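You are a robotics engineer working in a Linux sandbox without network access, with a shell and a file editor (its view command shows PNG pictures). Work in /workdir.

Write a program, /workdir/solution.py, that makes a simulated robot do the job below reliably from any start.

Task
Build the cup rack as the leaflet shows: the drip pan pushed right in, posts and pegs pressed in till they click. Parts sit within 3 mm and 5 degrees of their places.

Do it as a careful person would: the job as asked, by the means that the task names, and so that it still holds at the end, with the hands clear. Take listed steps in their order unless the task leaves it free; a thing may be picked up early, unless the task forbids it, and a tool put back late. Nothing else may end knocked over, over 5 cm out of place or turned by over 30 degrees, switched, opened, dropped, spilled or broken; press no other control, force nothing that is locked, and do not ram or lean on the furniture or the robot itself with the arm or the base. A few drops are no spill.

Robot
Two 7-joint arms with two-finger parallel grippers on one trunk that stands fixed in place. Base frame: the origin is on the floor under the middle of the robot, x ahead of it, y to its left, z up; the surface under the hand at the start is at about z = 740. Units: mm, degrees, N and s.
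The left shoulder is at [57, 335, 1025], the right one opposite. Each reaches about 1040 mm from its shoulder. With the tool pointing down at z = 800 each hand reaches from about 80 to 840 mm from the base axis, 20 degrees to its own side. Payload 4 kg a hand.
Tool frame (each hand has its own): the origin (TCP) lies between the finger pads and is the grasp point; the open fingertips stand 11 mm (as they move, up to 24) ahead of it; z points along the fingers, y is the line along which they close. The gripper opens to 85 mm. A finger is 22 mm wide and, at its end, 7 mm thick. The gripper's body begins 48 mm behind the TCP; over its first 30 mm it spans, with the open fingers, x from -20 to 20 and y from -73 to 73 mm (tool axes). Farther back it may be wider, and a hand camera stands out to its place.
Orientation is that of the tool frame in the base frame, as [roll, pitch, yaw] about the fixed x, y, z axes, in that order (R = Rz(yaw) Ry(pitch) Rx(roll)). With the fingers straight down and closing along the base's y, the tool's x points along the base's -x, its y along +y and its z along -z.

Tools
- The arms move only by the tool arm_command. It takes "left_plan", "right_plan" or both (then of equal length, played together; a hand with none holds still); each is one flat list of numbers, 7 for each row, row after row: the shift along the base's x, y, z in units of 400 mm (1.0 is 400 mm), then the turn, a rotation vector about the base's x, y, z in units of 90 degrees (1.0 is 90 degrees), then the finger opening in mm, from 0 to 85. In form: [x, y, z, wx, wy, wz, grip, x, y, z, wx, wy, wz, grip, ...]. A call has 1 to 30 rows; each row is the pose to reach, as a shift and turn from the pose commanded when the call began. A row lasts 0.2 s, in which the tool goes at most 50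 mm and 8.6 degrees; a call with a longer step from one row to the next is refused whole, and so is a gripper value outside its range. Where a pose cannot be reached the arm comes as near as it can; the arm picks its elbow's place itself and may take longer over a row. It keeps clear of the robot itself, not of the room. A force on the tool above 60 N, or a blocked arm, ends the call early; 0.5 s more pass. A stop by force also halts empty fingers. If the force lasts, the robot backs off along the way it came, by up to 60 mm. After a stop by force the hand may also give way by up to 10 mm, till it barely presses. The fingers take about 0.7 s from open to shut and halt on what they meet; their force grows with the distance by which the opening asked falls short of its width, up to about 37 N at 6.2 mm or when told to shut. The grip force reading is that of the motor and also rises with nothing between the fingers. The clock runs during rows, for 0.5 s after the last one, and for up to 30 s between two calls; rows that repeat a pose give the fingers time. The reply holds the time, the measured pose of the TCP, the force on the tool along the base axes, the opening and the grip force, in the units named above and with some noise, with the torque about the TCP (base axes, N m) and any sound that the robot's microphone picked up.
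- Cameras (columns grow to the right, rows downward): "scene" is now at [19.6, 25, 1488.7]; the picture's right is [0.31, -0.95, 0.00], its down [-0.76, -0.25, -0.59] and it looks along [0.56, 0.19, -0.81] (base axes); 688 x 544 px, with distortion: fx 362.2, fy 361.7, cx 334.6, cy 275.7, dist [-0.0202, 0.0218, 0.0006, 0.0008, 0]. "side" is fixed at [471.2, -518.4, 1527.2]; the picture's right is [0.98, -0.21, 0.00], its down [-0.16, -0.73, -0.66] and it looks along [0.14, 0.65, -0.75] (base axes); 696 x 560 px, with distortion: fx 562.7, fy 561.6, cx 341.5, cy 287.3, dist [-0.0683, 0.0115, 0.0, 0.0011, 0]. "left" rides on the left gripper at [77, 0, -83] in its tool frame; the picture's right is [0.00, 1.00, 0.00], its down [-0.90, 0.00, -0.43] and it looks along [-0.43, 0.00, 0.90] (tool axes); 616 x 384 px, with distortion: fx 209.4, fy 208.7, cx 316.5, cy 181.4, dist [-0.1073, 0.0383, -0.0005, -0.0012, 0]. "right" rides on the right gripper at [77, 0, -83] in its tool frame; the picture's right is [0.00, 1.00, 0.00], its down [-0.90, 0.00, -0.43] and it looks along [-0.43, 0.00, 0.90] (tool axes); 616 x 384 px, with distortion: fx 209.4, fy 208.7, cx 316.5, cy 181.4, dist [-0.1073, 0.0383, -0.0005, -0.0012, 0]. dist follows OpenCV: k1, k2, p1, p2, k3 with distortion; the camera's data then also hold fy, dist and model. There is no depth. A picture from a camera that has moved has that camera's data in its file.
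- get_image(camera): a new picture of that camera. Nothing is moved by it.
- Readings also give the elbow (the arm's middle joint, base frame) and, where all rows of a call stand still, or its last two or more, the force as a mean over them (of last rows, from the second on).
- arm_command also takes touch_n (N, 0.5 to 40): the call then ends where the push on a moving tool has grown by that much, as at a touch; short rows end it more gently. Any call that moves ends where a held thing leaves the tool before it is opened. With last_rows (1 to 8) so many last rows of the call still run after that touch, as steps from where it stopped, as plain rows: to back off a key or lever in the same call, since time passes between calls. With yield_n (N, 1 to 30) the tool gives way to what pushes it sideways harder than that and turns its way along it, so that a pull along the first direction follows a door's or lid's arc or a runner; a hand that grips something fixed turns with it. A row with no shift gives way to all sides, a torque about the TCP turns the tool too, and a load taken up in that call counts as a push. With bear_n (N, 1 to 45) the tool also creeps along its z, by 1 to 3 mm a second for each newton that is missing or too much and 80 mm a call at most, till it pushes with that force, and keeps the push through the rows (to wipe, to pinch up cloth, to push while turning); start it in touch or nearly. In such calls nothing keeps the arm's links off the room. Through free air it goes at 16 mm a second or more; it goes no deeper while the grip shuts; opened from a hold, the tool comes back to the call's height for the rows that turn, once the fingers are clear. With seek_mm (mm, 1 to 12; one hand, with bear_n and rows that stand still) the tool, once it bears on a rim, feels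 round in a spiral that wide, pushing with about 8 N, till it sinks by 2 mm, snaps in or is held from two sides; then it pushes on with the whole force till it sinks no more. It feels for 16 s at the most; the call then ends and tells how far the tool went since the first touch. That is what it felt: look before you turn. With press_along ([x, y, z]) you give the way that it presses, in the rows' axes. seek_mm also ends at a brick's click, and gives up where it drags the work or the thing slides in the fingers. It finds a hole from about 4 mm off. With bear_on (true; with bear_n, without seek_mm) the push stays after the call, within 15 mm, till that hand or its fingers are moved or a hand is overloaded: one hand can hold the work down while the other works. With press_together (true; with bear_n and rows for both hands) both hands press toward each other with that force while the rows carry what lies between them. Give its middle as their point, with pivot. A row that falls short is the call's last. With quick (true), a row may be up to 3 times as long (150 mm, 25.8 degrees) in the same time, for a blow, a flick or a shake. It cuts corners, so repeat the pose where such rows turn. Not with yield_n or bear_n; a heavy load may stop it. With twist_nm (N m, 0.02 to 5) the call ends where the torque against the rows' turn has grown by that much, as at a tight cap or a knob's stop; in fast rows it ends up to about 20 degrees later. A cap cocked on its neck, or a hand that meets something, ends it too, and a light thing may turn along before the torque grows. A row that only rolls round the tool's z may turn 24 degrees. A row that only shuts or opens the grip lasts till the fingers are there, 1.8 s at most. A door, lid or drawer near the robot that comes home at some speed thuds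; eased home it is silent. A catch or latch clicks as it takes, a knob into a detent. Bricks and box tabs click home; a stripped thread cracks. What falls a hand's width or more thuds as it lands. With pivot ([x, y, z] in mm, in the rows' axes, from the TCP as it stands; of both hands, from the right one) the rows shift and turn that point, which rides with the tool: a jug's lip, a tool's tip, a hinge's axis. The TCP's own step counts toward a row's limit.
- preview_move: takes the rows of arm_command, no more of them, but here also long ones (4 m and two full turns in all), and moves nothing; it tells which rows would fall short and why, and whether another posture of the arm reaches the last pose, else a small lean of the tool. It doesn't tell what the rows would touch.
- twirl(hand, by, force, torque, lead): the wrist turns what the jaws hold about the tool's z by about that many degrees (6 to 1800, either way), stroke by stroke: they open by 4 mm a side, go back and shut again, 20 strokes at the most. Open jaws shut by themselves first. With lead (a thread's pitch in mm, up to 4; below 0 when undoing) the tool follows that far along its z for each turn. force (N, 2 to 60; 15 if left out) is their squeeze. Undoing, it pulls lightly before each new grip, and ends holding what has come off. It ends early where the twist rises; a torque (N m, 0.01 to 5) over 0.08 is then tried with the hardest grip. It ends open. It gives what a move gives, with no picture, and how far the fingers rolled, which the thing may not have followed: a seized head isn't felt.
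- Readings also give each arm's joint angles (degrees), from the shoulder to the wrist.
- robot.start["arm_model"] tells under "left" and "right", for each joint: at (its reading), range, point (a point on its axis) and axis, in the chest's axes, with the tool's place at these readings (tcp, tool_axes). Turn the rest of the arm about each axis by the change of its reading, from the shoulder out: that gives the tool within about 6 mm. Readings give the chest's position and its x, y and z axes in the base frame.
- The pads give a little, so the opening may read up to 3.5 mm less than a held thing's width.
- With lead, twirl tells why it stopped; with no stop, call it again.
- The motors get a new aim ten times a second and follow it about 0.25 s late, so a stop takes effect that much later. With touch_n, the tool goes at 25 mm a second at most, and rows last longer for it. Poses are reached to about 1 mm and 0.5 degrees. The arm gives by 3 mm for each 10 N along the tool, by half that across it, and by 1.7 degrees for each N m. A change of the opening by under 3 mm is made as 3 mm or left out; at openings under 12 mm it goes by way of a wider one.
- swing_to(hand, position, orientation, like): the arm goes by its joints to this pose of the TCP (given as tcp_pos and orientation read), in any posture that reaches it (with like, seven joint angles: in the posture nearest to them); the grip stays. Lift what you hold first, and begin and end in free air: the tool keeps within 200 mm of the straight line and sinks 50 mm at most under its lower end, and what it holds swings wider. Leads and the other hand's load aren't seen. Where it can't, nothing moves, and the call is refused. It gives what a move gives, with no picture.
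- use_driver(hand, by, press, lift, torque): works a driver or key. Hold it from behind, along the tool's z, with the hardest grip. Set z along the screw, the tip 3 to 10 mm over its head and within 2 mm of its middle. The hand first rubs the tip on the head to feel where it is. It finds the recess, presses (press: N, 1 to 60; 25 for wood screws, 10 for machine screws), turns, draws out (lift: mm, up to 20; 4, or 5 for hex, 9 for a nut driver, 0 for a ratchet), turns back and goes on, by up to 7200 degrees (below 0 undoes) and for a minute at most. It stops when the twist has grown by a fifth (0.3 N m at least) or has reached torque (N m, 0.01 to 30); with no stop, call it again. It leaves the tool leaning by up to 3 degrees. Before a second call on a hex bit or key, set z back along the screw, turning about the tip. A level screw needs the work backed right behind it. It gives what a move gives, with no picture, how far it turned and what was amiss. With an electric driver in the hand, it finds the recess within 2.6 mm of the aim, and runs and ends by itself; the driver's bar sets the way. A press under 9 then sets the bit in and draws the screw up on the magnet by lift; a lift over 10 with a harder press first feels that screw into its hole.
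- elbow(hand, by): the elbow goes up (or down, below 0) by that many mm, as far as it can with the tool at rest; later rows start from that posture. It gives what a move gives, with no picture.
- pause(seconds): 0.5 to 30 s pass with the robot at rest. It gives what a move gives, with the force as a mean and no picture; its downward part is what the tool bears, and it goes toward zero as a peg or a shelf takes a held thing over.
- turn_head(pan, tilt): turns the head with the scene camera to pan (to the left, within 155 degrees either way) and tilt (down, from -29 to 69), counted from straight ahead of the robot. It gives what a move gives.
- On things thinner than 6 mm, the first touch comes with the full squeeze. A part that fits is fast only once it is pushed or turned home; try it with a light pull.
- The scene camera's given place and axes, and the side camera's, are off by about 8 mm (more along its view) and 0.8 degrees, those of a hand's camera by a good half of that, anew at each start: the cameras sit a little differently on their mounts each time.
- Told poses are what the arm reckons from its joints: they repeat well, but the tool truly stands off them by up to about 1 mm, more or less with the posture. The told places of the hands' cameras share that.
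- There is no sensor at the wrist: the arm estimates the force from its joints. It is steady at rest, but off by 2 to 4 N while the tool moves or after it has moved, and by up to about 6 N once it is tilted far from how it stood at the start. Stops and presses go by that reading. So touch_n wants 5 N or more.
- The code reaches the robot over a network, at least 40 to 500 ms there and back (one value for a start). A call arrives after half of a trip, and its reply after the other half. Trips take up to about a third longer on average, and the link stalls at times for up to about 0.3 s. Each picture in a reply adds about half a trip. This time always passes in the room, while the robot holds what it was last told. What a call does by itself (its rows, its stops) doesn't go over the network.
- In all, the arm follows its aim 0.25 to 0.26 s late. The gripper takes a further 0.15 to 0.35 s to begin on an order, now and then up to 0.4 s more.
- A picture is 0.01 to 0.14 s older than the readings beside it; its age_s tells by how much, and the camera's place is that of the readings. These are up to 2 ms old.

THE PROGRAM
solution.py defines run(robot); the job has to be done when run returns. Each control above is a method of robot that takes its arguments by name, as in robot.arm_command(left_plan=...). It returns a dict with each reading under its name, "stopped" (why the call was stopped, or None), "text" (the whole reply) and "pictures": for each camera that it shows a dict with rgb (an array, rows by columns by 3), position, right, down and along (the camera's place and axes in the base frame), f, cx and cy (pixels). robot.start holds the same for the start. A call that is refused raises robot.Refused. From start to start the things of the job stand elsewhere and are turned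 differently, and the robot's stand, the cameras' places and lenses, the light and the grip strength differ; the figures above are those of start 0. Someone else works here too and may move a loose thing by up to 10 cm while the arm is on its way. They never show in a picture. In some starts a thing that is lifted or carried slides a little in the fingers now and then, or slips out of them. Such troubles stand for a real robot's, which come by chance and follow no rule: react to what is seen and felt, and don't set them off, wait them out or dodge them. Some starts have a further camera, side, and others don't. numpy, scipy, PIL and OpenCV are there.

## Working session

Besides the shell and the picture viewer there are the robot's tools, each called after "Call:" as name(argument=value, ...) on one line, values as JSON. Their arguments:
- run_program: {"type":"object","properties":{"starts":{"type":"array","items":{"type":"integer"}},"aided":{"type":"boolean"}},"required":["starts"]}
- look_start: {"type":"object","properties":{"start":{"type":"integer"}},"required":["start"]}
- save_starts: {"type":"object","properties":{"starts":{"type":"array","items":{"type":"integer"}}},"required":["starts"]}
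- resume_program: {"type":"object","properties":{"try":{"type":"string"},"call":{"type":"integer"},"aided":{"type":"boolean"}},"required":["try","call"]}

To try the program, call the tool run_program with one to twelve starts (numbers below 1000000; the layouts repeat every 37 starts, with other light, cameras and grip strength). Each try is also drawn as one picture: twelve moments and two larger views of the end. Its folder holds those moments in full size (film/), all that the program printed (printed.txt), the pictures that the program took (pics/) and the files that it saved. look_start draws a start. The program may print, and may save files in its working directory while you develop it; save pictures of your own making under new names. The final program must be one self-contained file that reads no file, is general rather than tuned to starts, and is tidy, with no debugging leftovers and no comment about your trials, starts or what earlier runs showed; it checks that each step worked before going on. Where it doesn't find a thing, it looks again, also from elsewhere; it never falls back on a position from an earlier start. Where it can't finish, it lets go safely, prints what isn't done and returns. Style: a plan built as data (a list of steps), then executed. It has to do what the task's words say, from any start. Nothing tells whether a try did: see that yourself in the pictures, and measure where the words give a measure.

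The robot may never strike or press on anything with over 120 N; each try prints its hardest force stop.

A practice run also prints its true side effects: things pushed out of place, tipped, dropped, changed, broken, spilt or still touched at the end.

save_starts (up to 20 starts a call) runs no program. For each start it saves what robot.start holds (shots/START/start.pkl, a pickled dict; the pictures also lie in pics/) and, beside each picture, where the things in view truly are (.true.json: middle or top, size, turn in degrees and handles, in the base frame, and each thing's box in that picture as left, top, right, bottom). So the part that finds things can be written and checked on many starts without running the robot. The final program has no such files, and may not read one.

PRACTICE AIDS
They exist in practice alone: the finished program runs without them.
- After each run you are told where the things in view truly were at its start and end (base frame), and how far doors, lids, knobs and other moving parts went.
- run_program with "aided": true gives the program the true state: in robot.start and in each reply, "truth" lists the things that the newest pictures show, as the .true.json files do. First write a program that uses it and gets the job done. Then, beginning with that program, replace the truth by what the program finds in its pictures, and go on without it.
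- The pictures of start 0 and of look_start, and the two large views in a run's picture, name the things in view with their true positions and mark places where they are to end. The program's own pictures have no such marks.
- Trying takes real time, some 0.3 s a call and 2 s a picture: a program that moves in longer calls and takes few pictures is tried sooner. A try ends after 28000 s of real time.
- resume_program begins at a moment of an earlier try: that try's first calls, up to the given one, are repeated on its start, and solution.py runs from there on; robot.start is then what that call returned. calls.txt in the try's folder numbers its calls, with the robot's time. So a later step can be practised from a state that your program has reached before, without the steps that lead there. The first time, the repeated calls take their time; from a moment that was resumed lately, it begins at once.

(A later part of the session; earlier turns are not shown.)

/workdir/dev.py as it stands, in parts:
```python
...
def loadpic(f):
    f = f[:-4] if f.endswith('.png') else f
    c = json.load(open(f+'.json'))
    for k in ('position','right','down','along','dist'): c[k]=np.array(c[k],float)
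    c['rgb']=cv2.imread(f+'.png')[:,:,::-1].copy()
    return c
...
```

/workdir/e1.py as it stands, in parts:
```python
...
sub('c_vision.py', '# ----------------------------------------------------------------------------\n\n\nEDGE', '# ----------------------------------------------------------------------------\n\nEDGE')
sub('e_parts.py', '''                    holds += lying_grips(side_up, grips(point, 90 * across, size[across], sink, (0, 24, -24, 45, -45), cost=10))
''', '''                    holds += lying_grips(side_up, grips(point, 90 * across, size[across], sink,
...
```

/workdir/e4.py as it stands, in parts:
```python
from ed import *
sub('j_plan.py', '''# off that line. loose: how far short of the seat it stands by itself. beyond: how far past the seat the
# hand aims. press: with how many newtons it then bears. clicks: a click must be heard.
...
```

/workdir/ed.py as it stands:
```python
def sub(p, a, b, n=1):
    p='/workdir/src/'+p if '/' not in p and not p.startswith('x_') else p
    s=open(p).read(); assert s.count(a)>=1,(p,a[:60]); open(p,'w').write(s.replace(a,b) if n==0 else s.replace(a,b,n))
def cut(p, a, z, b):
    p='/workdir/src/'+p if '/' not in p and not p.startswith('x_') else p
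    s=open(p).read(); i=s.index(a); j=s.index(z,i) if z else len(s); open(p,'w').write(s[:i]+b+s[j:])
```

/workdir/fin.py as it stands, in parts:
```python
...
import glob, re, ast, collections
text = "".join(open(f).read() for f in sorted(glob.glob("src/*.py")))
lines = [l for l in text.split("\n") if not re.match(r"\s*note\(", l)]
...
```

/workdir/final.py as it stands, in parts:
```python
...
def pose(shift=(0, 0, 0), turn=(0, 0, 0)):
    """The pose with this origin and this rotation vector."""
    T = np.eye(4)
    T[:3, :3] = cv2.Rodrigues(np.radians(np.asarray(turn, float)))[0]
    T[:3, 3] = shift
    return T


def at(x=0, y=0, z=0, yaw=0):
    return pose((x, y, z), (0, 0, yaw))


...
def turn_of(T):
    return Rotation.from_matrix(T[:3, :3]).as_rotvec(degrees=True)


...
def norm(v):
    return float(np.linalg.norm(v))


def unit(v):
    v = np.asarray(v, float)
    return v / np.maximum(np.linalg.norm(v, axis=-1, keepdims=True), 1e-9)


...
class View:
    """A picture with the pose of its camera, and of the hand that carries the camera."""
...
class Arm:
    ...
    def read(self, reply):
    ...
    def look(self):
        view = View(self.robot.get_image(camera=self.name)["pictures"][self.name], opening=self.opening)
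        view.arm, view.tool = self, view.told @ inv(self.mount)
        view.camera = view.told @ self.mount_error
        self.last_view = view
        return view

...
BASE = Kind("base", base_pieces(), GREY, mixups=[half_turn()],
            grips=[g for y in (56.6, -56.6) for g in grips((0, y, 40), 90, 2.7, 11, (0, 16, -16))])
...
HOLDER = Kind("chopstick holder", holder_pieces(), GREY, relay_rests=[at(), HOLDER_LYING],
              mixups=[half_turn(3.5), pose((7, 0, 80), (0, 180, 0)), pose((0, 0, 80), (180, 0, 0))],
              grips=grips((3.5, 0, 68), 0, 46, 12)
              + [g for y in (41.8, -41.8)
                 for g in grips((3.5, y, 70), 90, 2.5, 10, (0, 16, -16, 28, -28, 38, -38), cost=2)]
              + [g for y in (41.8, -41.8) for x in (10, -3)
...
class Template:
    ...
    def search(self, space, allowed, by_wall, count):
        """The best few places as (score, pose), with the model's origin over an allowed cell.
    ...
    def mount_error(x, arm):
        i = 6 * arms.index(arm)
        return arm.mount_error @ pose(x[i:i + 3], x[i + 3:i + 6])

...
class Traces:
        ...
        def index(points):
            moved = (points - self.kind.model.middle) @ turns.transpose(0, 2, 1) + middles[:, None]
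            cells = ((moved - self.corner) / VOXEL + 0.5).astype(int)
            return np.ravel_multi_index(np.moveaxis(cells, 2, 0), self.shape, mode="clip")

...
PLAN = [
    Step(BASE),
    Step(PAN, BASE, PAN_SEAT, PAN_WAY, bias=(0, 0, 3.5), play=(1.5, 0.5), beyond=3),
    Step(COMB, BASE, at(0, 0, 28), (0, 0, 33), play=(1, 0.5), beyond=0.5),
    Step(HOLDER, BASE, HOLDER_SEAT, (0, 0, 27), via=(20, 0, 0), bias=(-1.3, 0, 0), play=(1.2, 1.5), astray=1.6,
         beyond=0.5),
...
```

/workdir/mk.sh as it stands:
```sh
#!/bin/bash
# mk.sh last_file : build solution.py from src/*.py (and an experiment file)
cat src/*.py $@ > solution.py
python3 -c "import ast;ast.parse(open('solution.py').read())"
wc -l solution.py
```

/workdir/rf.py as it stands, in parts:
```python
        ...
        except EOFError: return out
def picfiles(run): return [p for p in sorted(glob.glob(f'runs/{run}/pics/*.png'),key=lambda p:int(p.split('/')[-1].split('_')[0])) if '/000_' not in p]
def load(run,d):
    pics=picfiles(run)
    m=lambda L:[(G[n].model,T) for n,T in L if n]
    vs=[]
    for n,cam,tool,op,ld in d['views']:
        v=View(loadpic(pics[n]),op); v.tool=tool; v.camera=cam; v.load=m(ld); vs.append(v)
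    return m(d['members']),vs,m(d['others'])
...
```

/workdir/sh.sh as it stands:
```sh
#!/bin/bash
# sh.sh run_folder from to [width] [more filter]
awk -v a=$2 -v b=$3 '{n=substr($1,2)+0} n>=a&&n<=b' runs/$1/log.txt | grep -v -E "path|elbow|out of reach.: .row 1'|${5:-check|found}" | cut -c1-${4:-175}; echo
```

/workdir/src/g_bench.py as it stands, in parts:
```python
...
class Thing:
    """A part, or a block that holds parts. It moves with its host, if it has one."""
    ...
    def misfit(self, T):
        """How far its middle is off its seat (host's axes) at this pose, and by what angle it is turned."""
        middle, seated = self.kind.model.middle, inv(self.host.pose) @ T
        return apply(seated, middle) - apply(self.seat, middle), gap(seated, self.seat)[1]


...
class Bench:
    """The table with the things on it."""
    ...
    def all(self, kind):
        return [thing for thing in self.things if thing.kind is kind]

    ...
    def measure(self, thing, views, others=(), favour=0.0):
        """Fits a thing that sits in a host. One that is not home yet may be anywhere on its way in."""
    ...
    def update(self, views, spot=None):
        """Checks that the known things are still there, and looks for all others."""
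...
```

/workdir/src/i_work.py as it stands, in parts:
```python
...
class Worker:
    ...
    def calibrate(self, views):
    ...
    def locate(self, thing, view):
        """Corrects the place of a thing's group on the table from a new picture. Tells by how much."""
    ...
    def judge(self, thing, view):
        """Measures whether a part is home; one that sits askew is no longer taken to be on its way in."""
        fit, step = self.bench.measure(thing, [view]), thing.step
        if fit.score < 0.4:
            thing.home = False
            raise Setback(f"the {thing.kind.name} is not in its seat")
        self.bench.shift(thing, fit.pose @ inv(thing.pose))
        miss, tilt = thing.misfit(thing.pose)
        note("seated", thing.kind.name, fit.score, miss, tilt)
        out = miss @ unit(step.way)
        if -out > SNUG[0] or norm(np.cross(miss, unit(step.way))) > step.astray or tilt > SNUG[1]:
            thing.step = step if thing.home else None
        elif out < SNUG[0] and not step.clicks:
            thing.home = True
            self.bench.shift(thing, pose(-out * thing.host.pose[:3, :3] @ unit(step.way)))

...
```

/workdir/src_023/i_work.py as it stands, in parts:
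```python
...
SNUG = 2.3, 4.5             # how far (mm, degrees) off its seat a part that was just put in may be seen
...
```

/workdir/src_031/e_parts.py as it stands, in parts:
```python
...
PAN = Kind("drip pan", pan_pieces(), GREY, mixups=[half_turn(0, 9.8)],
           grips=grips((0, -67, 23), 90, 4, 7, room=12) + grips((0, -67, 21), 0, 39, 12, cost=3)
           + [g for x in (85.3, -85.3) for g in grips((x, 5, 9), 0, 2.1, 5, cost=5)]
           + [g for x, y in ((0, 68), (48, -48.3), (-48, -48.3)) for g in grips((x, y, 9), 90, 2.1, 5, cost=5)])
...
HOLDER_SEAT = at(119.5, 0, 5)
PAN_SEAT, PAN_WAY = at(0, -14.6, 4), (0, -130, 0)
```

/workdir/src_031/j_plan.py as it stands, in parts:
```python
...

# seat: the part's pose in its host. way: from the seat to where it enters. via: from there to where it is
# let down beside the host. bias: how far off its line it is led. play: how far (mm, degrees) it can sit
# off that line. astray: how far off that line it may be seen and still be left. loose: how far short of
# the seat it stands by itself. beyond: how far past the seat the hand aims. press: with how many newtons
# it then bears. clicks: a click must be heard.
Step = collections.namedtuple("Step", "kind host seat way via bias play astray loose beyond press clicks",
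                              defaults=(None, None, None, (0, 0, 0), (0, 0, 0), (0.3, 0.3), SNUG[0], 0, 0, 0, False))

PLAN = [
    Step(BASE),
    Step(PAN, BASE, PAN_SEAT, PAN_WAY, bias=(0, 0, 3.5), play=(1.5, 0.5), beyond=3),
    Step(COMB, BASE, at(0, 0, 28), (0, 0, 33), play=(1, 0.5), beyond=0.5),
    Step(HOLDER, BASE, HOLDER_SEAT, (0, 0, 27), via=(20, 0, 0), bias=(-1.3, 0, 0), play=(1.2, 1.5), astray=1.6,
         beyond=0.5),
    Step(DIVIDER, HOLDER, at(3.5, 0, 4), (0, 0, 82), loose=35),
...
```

```bash
cd /workdir && cat > t55.py <<'E'
from dev import *
import types
G={'note':lambda *a:None}
for n in sorted(glob.glob('src/*.py')): exec(compile(open(n).read(),n,'exec'),G)
globals().update(G)
run='033_start216'
calls=[l.split() for l in open(f'runs/{run}/calls.txt')]
gets=[int(c[0]) for c in calls if c[3]=='get_image']
pics=[p for p in sorted(glob.glob(f'runs/{run}/pics/*.png'),key=lambda p:int(p.split('/')[-1].split('_')[0])) if '/000_' not in p]
st=pickle.load(open('shots/0/start.pkl','rb'))
w=Worker(types.SimpleNamespace(start=st)); arms={a.name:a for a in w.arms}
def view(k,op=85.):
    a=arms['left' if 'left' in pics[k] else 'right']; v=View(loadpic(pics[k]),op); v.arm=a; v.tool=v.told@inv(a.mount); v.camera=v.told@a.mount_error; return v
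w.calibrate([view(k) for k in range(14)])
for a in w.arms: print(a.name,a.mount_error[:3,3].round(1),turn_of(a.mount_error).round(2))
for call,op in ((377,18),(393,62),(409,62),(426,18),(442,18),(461,18)):
    v=view(gets.index(call),op); b=Bench(); base=Thing(BASE,at(443,-257.7,740,-90)); base.step,base.home=PLAN[0],True; b.things=[base]
    for s in PLAN[1:4]:
        t=Thing(s.kind,base.pose@s.seat,base); t.step,t.seat,t.home=s,s.seat,s.kind is not HOLDER; b.things.append(t)
    w.bench=b; w.locate(base,v); f=b.measure(t,[v]); miss,tilt=t.misfit(f.pose)
    print(call,'base',base.pose[:2,3].round(1),round(np.degrees(np.arctan2(base.pose[1,0],base.pose[0,0])),1),'holder',round(f.score,2),miss.round(1),round(tilt,1),turn_of(inv(base.pose)@f.pose).round(1))
E
time python3 t55.py
```

```text
Traceback (most recent call last):
  File "/workdir/t55.py", line 14, in <module>
    w.calibrate([view(k) for k in range(14)])
    ~~~~~~~~~~~^^^^^^^^^^^^^^^^^^^^^^^^^^^^^^
  File "src/i_work.py", line 102, in calibrate
    rough.take_stock(views, space, list(KIT)[:5], rough=True)
    ~~~~~~~~~~~~~~~~^^^^^^^^^^^^^^^^^^^^^^^^^^^^^^^^^^^^^^^^^
  File "src/g_bench.py", line 185, in take_stock
    note("found", kind.name, fit and fit.score, found[0].pose[:3, 3], yaw_of(found[0].pose), found[0].pose[2, :3])
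                                                                      ^^^^^^
NameError: name 'yaw_of' is not defined

real	0m1.578s
user	0m2.366s
sys	0m0.171s
```

```bash
cd /workdir && sed -i "s/G={'note':lambda \*a:None}/G={'note':lambda *a:None,'yaw_of':lambda T:0}/" t55.py && time python3 t55.py
```

```text
left [5.1 0.9 7.8] [-0.31  0.36 -0.05]
right [-0.3 -2.4  4.6] [-0.55  0.12 -0.09]
377 base [ 444.2 -259.5] -90.3 holder 0.89 [-2.   1.1 -2.2] 1.7 [-0.3  1.6 -0.1]
393 base [ 442.6 -261.2] -90.2 holder 0.85 [-2.2  0.8 -3. ] 1.8 [-0.1  1.8 -0.2]
409 base [ 441.5 -260.5] -90.1 holder 0.84 [-1.8  1.2 -2.3] 2.1 [ 0.1  2.1 -0.4]
426 base [ 442.9 -259.8] -89.7 holder 0.83 [-0.6 -0.  -3. ] 1.9 [ 0.1  1.9 -0.4]
442 base [ 443.5 -259.3] -89.7 holder 0.81 [-1.5 -0.3 -2.7] 2.0 [ 0.6  1.9 -0.1]
461 base [ 444.  -257.3] -90.0 holder 0.89 [-1.8  0.5 -2.7] 1.7 [0.3 1.6 0.2]
real	0m24.704s
user	0m31.020s
sys	0m0.423s
```

```bash
cd /workdir && python3 - <<'E'
import glob,re,numpy as np,collections
D=collections.defaultdict(list)
for f in sorted(glob.glob('runs/0[23][0-9]_*/log.txt')):
    if f[5:8]<'026': continue
    for l in open(f):
        m=re.search(r'seated (.*?) ([\d.]+) \[(.*?)\] ([\d.]+)',l)
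        if m: D[m[1]].append([float(m[2]),*map(float,m[3].split()),float(m[4])])
np.set_printoptions(precision=1,suppress=True,linewidth=170)
for k,v in D.items():
    v=np.array(v); print(f"{k:17s}",len(v),'min',v.min(0),'p5',np.percentile(v,5,axis=0)[1:],'p95',np.percentile(v,95,axis=0)[1:],'max',v.max(0)[1:])
E
```

```text
drip pan          50 min [ 0.7 -1.4 -0.9 -0.2  0.1] p5 [-1.1 -0.6 -0.1  0.1] p95 [ 1.2 -0.   0.2  0.7] max [ 2.2 -0.   0.3  0.9]
saucer comb       53 min [ 0.6 -1.3 -3.8 -0.2  0.1] p5 [-1.2 -1.2 -0.1  0.2] p95 [1.1 1.5 4.4 1. ] max [ 1.2  3.8 14.3  2.5]
chopstick holder  53 min [ 0.7 -1.2 -3.2 -1.5  0.3] p5 [-0.3 -1.1 -0.9  1.6] p95 [0.6 1.1 0.8 2.6] max [1.8 2.5 1.3 2.7]
divider           49 min [ 0.4 -0.  -0.4 -0.7  0. ] p5 [ 0.  -0.3 -0.1  0. ] p95 [-0.   0.3  0.3  0.3] max [-0.   0.3  0.4  0.3]
post              200 min [ 0.6 -0.4 -0.6  0.   0. ] p5 [-0.3 -0.3  0.   0. ] p95 [0.4 0.3 0.  0.5] max [0.8 0.5 2.4 0.9]
upper tier        48 min [ 0.7 -1.  -0.7 -1.1  0.1] p5 [-0.7 -0.6 -0.3  0.1] p95 [0.4 0.6 0.7 0.4] max [0.7 1.2 0.8 0.6]
peg               144 min [ 0.7 -1.  -0.5  0.   0. ] p5 [-0.3 -0.3  0.   0.1] p95 [0.3 0.4 0.  0.5] max [0.5 0.8 0.  0.6]
carrying bar      95 min [ 0.7 -0.6 -0.5 -2.   0.1] p5 [-0.4 -0.3 -1.1  0.1] p95 [0.4 0.5 0.7 0.4] max [0.5 0.6 1.3 0.5]
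```

```bash
cd /workdir && cp -r src src_033 && python3 - <<'E'
from ed import *
sub('i_work.py','''        if -out > SNUG[0] or norm(np.cross(miss, unit(step.way))) > step.astray or tilt > SNUG[1]:
''','''        if (np.abs(miss - max(0, out) * unit(step.way)) > step.astray).any() or tilt > SNUG[1]:
''')
cut('j_plan.py','# seat: the part','PLAN = [','''# seat: the part's pose in its host. way: from the seat to where it enters. via: from there to where it is
# let down beside the host. bias: how far off its line it is led. play: how far (mm, degrees) it can sit
# off that line. astray: how far off that line (along the host's axes) it may be seen and still be left.
# loose: how far short of the seat it stands by itself. beyond: how far past the seat the hand aims.
# press: with how many newtons it then bears. clicks: a click must be heard.
Step = collections.namedtuple(
    "Step", "kind host seat way via bias play astray loose beyond press clicks",
    defaults=(None, None, None, (0, 0, 0), (0, 0, 0), (0.3, 0.3), (SNUG[0], SNUG[0], 4), 0, 0, 0, False))

''')
sub('j_plan.py','''play=(1.2, 1.5), astray=1.6,
         beyond=0.5),''','''play=(1.2, 1.5),
         astray=(3.5, 1.6, 4), beyond=0.5),''')
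sub('e_parts.py','''PAN_SEAT, PAN_WAY = at(0, -14.6, 4), (0, -130, 0)
''','''PAN_SEAT = at(0, -14.6, 4)
PAN_WAY = (0, -119, 0)      # so far out, its front edge is over the base's lip and cannot catch on it
''')
E
cat > x_droop.py <<'E'

# development only: the pan truly hangs 3 degrees lower at its front than is believed; only the first steps
_cl3 = Worker.check_load
def _cl4(self, arm, view):
    if arm.load.kind is PAN and getattr(arm, "_true", None) is not None: arm.hold = arm._true
    _cl3(self, arm, view)
    arm._true = None
    if arm.load.kind is PAN and self.bench.all(BASE)[0].step and _ENTER[0]:
        arm._true = arm.hold; arm.hold = arm.hold @ at(0, -67, 21) @ pose(turn=(3, 0, 0)) @ at(0, 67, -21)
Worker.check_load = _cl4
_ENTER = [False]; _en = Worker.enter
def _en2(self, arm, *a):
    _ENTER[0] = True
    try: return _en(self, arm, *a)
    finally: _ENTER[0] = False; arm._true = None
Worker.enter = _en2
PLAN[:] = PLAN[:2]
TRIES = 1
E
cp x_droop.py x_droop_old.py; echo 'PLAN[1] = PLAN[1]._replace(way=(0, -130, 0))' >> x_droop_old.py; ./mk.sh x_dev.py x_droop_old.py
```

```text
2547 solution.py
```

Call:
run_program(starts=[62,105], aided=true)

```text
start 62: the program ran to its end; ended at 117 s after 59 calls; force stops 0; side effects: none; picture: runs/034_start62/film.png
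truly, at the start (base frame, mm): cup rack base middle [496.0, 228.0, 768.0], turned -47.0 degrees; drip pan middle [773.0, -126.0, 755.0], turned -89.0 degrees; saucer comb middle [841.0, 578.0, 763.0], turned -122.0 degrees; chopstick holder middle [721.0, -272.0, 780.0], turned -87.0 degrees; divider middle [509.0, 26.0, 789.0], turned -81.0 degrees; upper tier middle [632.0, 548.0, 752.0], turned 93.0 degrees; carrying bar middle [707.0, 243.0, 757.0], turned 169.0 degrees; carrying bar middle [669.0, 55.0, 757.0], turned 175.0 degrees; rack post middle [591.0, -50.0, 816.0], turned 90.0 degrees; rack post middle [591.0, -110.0, 816.0], turned 90.0 degrees; rack post middle [591.0, -170.0, 816.0], turned 90.0 degrees; rack post middle [591.0, -230.0, 816.0], turned 90.0 degrees; cup peg middle [478.0, -92.0, 748.0], turned 87.0 degrees; cup peg middle [439.0, -164.0, 748.0], turned 148.0 degrees; cup peg middle [478.0, -189.0, 748.0], turned -155.0 degrees; post block middle [569.0, -140.0, 752.0], turned -90.0 degrees
truly, at the end (base frame, mm): cup rack base middle [439.0, 107.0, 768.0], turned -129.0 degrees; drip pan middle [412.0, 131.0, 759.0], turned -131.0 degrees; saucer comb middle [841.0, 578.0, 763.0], turned -122.0 degrees; chopstick holder middle [721.0, -272.0, 780.0], turned -87.0 degrees; divider middle [509.0, 26.0, 789.0], turned -81.0 degrees; upper tier middle [632.0, 548.0, 752.0], turned 93.0 degrees; carrying bar middle [707.0, 243.0, 757.0], turned 169.0 degrees; carrying bar middle [669.0, 55.0, 757.0], turned 175.0 degrees; rack post middle [591.0, -50.0, 816.0], turned 90.0 degrees; rack post middle [591.0, -110.0, 816.0], turned 90.0 degrees; rack post middle [591.0, -170.0, 816.0], turned 90.0 degrees; rack post middle [591.0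, -230.0, 816.0], turned 90.0 degrees; cup peg middle [478.0, -92.0, 748.0], turned 87.0 degrees; cup peg middle [439.0, -164.0, 748.0], turned 148.0 degrees; cup peg middle [478.0, -189.0, 748.0], turned -155.0 degrees; sealing ring middle [544.0, -495.0, 754.0], turned 90.0 degrees
Setback: the base is not where it was
Not done: step 2 (drip pan)

start 105: the program ran to its end; ended at 135 s after 59 calls; force stops 0; side effects: none; picture: runs/034_start105/film.png
truly, at the start (base frame, mm): cup rack base middle [407.0, 238.0, 768.0], turned 171.0 degrees; drip pan middle [760.0, -117.0, 755.0], turned -96.0 degrees; saucer comb middle [828.0, 522.0, 763.0], turned -1.0 degrees; chopstick holder middle [713.0, -263.0, 780.0], turned -86.0 degrees; divider middle [511.0, 43.0, 789.0], turned -78.0 degrees; upper tier middle [534.0, 525.0, 752.0], turned 82.0 degrees; carrying bar middle [649.0, 165.0, 757.0], turned 28.0 degrees; carrying bar middle [750.0, 168.0, 757.0], turned 176.0 degrees; rack post middle [607.0, -70.0, 816.0], turned 94.0 degrees; rack post middle [611.0, -129.0, 816.0], turned 94.0 degrees; rack post middle [614.0, -189.0, 816.0], turned 94.0 degrees; rack post middle [618.0, -249.0, 816.0], turned 94.0 degrees; cup peg middle [472.0, -14.0, 748.0], turned 126.0 degrees; cup peg middle [450.0, -128.0, 748.0], turned -127.0 degrees; cup peg middle [509.0, -175.0, 748.0], turned 158.0 degrees; post block middle [591.0, -161.0, 752.0], turned -86.0 degrees
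truly, at the end (base frame, mm): cup rack base middle [414.0, 122.0, 768.0], turned -140.0 degrees; drip pan middle [391.0, 149.0, 759.0], turned -140.0 degrees; saucer comb middle [828.0, 522.0, 763.0], turned -1.0 degrees; chopstick holder middle [713.0, -263.0, 780.0], turned -86.0 degrees; divider middle [511.0, 43.0, 789.0], turned -78.0 degrees; upper tier middle [534.0, 525.0, 752.0], turned 82.0 degrees; carrying bar middle [649.0, 165.0, 757.0], turned 28.0 degrees; carrying bar middle [750.0, 168.0, 757.0], turned 176.0 degrees; rack post middle [607.0, -70.0, 816.0], turned 94.0 degrees; rack post middle [611.0, -129.0, 816.0], turned 94.0 degrees; rack post middle [614.0, -189.0, 816.0], turned 94.0 degrees; rack post middle [618.0, -249.0, 816.0], turned 94.0 degrees; cup peg middle [472.0, -14.0, 748.0], turned 126.0 degrees; cup peg middle [450.0, -128.0, 748.0], turned -127.0 degrees; cup peg middle [509.0, -175.0, 748.0], turned 158.0 degrees; sealing ring middle [544.0, -495.0, 754.0], turned 90.0 degrees
Setback: the base is not where it was
Not done: step 2 (drip pan)
```

```bash
cd /workdir && ./mk.sh x_dev.py x_droop.py; ./sh.sh 034_start62 48 58 140
```

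```text
2546 solution.py
#48 91s hold drip pan 0.64 1 0.73 [0.6 -0.0 1.5] [-0.5 -0.3 -0.4] 40.00
#48 91s       true-est [0.4 -1.0 1.0] tilt 0/0.4 yaw -0.2
#48 91s vantage 0.00 138.51
#49 96s travel right [417.3 258.3 856.8] (0.39 0.35) [58.9 63.0 0.9 36.1 -0.7 80.3 -99.2]
#50 96s hold drip pan 0.74 0 0.74 [-0.0 0.1 0.0] [-0.0 -0.0 -0.0] 40.00
#50 96s       true-est [0.8 -1.4 1.7] tilt 1/0.3 yaw 0.3
#50 96s locate base 0.85 [1.2 2.1 0.0 -0.0 0.0 0.0]
#51 99s travel right [258.9 260.1 803.5] (0.79 0.10) [68.7 54.5 -2.4 65.6 -1.1 58.4 -110.1]
#52 101s lower [-0.1 -0.3 -0.2] [0.6 0.1 -0.8]
#53 101s hold drip pan 0.78 0 0.78 [-0.0 0.1 0.1] [-0.0 -0.0 -0.0] 40.00
#53 101s       true-est [0.9 -0.4 1.8] tilt 3/3.1 yaw 0.1
#55 108s lower [-0.2 0.4 0.7] [-1.2 0.1 -1.1]
#55 108s enter -0.39 [0.0 0.0 0.0] [-1.2 0.1 -1.1] False
#55 108s press [-1.2 0.1 -1.1] False
#58 111s locate base 0.27 [-1.3 -0.6 -0.0 -0.0 -0.0 -0.6]
#58 111s SETBACK the base is not where it was
```

Call:
run_program(starts=[62,105,107], aided=true)

```text
start 62: the program ran to its end; ended at 117 s after 58 calls; force stops 0; side effects: none; picture: runs/035_start62/film.png
truly, at the start (base frame, mm): cup rack base middle [496.0, 228.0, 768.0], turned -47.0 degrees; drip pan middle [773.0, -126.0, 755.0], turned -89.0 degrees; saucer comb middle [841.0, 578.0, 763.0], turned -122.0 degrees; chopstick holder middle [721.0, -272.0, 780.0], turned -87.0 degrees; divider middle [509.0, 26.0, 789.0], turned -81.0 degrees; upper tier middle [632.0, 548.0, 752.0], turned 93.0 degrees; carrying bar middle [707.0, 243.0, 757.0], turned 169.0 degrees; carrying bar middle [669.0, 55.0, 757.0], turned 175.0 degrees; rack post middle [591.0, -50.0, 816.0], turned 90.0 degrees; rack post middle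 [591.0, -110.0, 816.0], turned 90.0 degrees; rack post middle [591.0, -170.0, 816.0], turned 90.0 degrees; rack post middle [591.0, -230.0, 816.0], turned 90.0 degrees; cup peg middle [478.0, -92.0, 748.0], turned 87.0 degrees; cup peg middle [439.0, -164.0, 748.0], turned 148.0 degrees; cup peg middle [478.0, -189.0, 748.0], turned -155.0 degrees; post block middle [569.0, -140.0, 752.0], turned -90.0 degrees
truly, at the end (base frame, mm): cup rack base middle [424.0, 122.0, 768.0], turned -130.0 degrees; drip pan middle [412.0, 133.0, 759.0], turned -130.0 degrees; saucer comb middle [841.0, 578.0, 763.0], turned -122.0 degrees; chopstick holder middle [721.0, -272.0, 780.0], turned -87.0 degrees; divider middle [509.0, 26.0, 789.0], turned -81.0 degrees; upper tier middle [632.0, 548.0, 752.0], turned 93.0 degrees; carrying bar middle [707.0, 243.0, 757.0], turned 169.0 degrees; carrying bar middle [669.0, 55.0, 757.0], turned 175.0 degrees; rack post middle [591.0, -50.0, 816.0], turned 90.0 degrees; rack post middle [591.0, -110.0, 816.0], turned 90.0 degrees; rack post middle [591.0, -170.0, 816.0], turned 90.0 degrees; rack post middle [591.0, -230.0, 816.0], turned 90.0 degrees; cup peg middle [478.0, -92.0, 748.0], turned 87.0 degrees; cup peg middle [439.0, -164.0, 748.0], turned 148.0 degrees; cup peg middle [478.0, -189.0, 748.0], turned -155.0 degrees; sealing ring middle [544.0, -495.0, 754.0], turned 90.0 degrees
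The rack is built.

start 105: the program ran to its end; ended at 133 s after 58 calls; force stops 0; side effects: none; picture: runs/035_start105/film.png
truly, at the start (base frame, mm): cup rack base middle [407.0, 238.0, 768.0], turned 171.0 degrees; drip pan middle [760.0, -117.0, 755.0], turned -96.0 degrees; saucer comb middle [828.0, 522.0, 763.0], turned -1.0 degrees; chopstick holder middle [713.0, -263.0, 780.0], turned -86.0 degrees; divider middle [511.0, 43.0, 789.0], turned -78.0 degrees; upper tier middle [534.0, 525.0, 752.0], turned 82.0 degrees; carrying bar middle [649.0, 165.0, 757.0], turned 28.0 degrees; carrying bar middle [750.0, 168.0, 757.0], turned 176.0 degrees; rack post middle [607.0, -70.0, 816.0], turned 94.0 degrees; rack post middle [611.0, -129.0, 816.0], turned 94.0 degrees; rack post middle [614.0, -189.0, 816.0], turned 94.0 degrees; rack post middle [618.0, -249.0, 816.0], turned 94.0 degrees; cup peg middle [472.0, -14.0, 748.0], turned 126.0 degrees; cup peg middle [450.0, -128.0, 748.0], turned -127.0 degrees; cup peg middle [509.0, -175.0, 748.0], turned 158.0 degrees; post block middle [591.0, -161.0, 752.0], turned -86.0 degrees
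truly, at the end (base frame, mm): cup rack base middle [401.0, 138.0, 768.0], turned -140.0 degrees; drip pan middle [391.0, 150.0, 759.0], turned -140.0 degrees; saucer comb middle [828.0, 522.0, 763.0], turned -1.0 degrees; chopstick holder middle [713.0, -263.0, 780.0], turned -86.0 degrees; divider middle [511.0, 43.0, 789.0], turned -78.0 degrees; upper tier middle [534.0, 525.0, 752.0], turned 82.0 degrees; carrying bar middle [649.0, 165.0, 757.0], turned 28.0 degrees; carrying bar middle [750.0, 168.0, 757.0], turned 176.0 degrees; rack post middle [607.0, -70.0, 816.0], turned 94.0 degrees; rack post middle [611.0, -129.0, 816.0], turned 94.0 degrees; rack post middle [614.0, -189.0, 816.0], turned 94.0 degrees; rack post middle [618.0, -249.0, 816.0], turned 94.0 degrees; cup peg middle [472.0, -14.0, 748.0], turned 126.0 degrees; cup peg middle [450.0, -128.0, 748.0], turned -127.0 degrees; cup peg middle [509.0, -175.0, 748.0], turned 158.0 degrees; sealing ring middle [544.0, -495.0, 754.0], turned 90.0 degrees
The rack is built.

start 107: the program ran to its end; ended at 159 s after 74 calls; force stops 0; side effects: none; picture: runs/035_start107/film.png
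truly, at the start (base frame, mm): cup rack base middle [533.0, 194.0, 768.0], turned -143.0 degrees; drip pan middle [701.0, -111.0, 755.0], turned -93.0 degrees; saucer comb middle [794.0, 511.0, 763.0], turned -72.0 degrees; chopstick holder middle [865.0, -290.0, 780.0], turned 59.0 degrees; divider middle [534.0, 15.0, 789.0], turned -90.0 degrees; upper tier middle [466.0, 478.0, 752.0], turned 20.0 degrees; carrying bar middle [742.0, 287.0, 757.0], turned 163.0 degrees; carrying bar middle [724.0, 127.0, 757.0], turned -159.0 degrees; rack post middle [591.0, -50.0, 816.0], turned 90.0 degrees; rack post middle [591.0, -110.0, 816.0], turned 90.0 degrees; rack post middle [591.0, -170.0, 816.0], turned 90.0 degrees; rack post middle [591.0, -230.0, 816.0], turned 90.0 degrees; cup peg middle [448.0, -121.0, 748.0], turned -149.0 degrees; cup peg middle [510.0, -134.0, 748.0], turned 158.0 degrees; cup peg middle [462.0, -217.0, 748.0], turned -179.0 degrees; slotted block middle [534.0, 15.0, 752.0], turned -90.0 degrees
truly, at the end (base frame, mm): cup rack base middle [421.0, 99.0, 768.0], turned -140.0 degrees; drip pan middle [411.0, 110.0, 759.0], turned -140.0 degrees; saucer comb middle [794.0, 511.0, 763.0], turned -72.0 degrees; chopstick holder middle [865.0, -290.0, 780.0], turned 59.0 degrees; divider middle [534.0, 15.0, 789.0], turned -90.0 degrees; upper tier middle [466.0, 478.0, 752.0], turned 20.0 degrees; carrying bar middle [742.0, 287.0, 757.0], turned 163.0 degrees; carrying bar middle [724.0, 127.0, 757.0], turned -159.0 degrees; rack post middle [591.0, -50.0, 816.0], turned 90.0 degrees; rack post middle [591.0, -110.0, 816.0], turned 90.0 degrees; rack post middle [591.0, -170.0, 816.0], turned 90.0 degrees; rack post middle [591.0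, -230.0, 816.0], turned 90.0 degrees; cup peg middle [448.0, -121.0, 748.0], turned -149.0 degrees; cup peg middle [510.0, -134.0, 748.0], turned 158.0 degrees; cup peg middle [462.0, -217.0, 748.0], turned -179.0 degrees; sealing ring middle [544.0, -495.0, 754.0], turned 90.0 degrees
The rack is built.
```

```bash
cd /workdir && python3 fin.py && cp final.py solution.py && cp final.py final_036.py && diff final_032.py final.py
```

```text
never read: []
2407 lines
872c872,873
< PAN_SEAT, PAN_WAY = at(0, -14.6, 4), (0, -130, 0)
---
> PAN_SEAT = at(0, -14.6, 4)
> PAN_WAY = (0, -119, 0)      # so far out, its front edge is over the base's lip and cannot catch on it
2213c2214
<         if -out > SNUG[0] or norm(np.cross(miss, unit(step.way))) > step.astray or tilt > SNUG[1]:
---
>         if (np.abs(miss - max(0, out) * unit(step.way)) > step.astray).any() or tilt > SNUG[1]:
2360,2364c2361,2366
< # off that line. astray: how far off that line it may be seen and still be left. loose: how far short of
< # the seat it stands by itself. beyond: how far past the seat the hand aims. press: with how many newtons
< # it then bears. clicks: a click must be heard.
< Step = collections.namedtuple("Step", "kind host seat way via bias play astray loose beyond press clicks",
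<                               defaults=(None, None, None, (0, 0, 0), (0, 0, 0), (0.3, 0.3), SNUG[0], 0, 0, 0, False))
---
> # off that line. astray: how far off that line (along the host's axes) it may be seen and still be left.
> # loose: how far short of the seat it stands by itself. beyond: how far past the seat the hand aims.
> # press: with how many newtons it then bears. clicks: a click must be heard.
> Step = collections.namedtuple(
>     "Step", "kind host seat way via bias play astray loose beyond press clicks",
>     defaults=(None, None, None, (0, 0, 0), (0, 0, 0), (0.3, 0.3), (SNUG[0], SNUG[0], 4), 0, 0, 0, False))
2370,2371c2372,2373
<     Step(HOLDER, BASE, HOLDER_SEAT, (0, 0, 27), via=(20, 0, 0), bias=(-1.3, 0, 0), play=(1.2, 1.5), astray=1.6,
<          beyond=0.5),
---
>     Step(HOLDER, BASE, HOLDER_SEAT, (0, 0, 27), via=(20, 0, 0), bias=(-1.3, 0, 0), play=(1.2, 1.5),
>          astray=(3.5, 1.6, 4), beyond=0.5),
```

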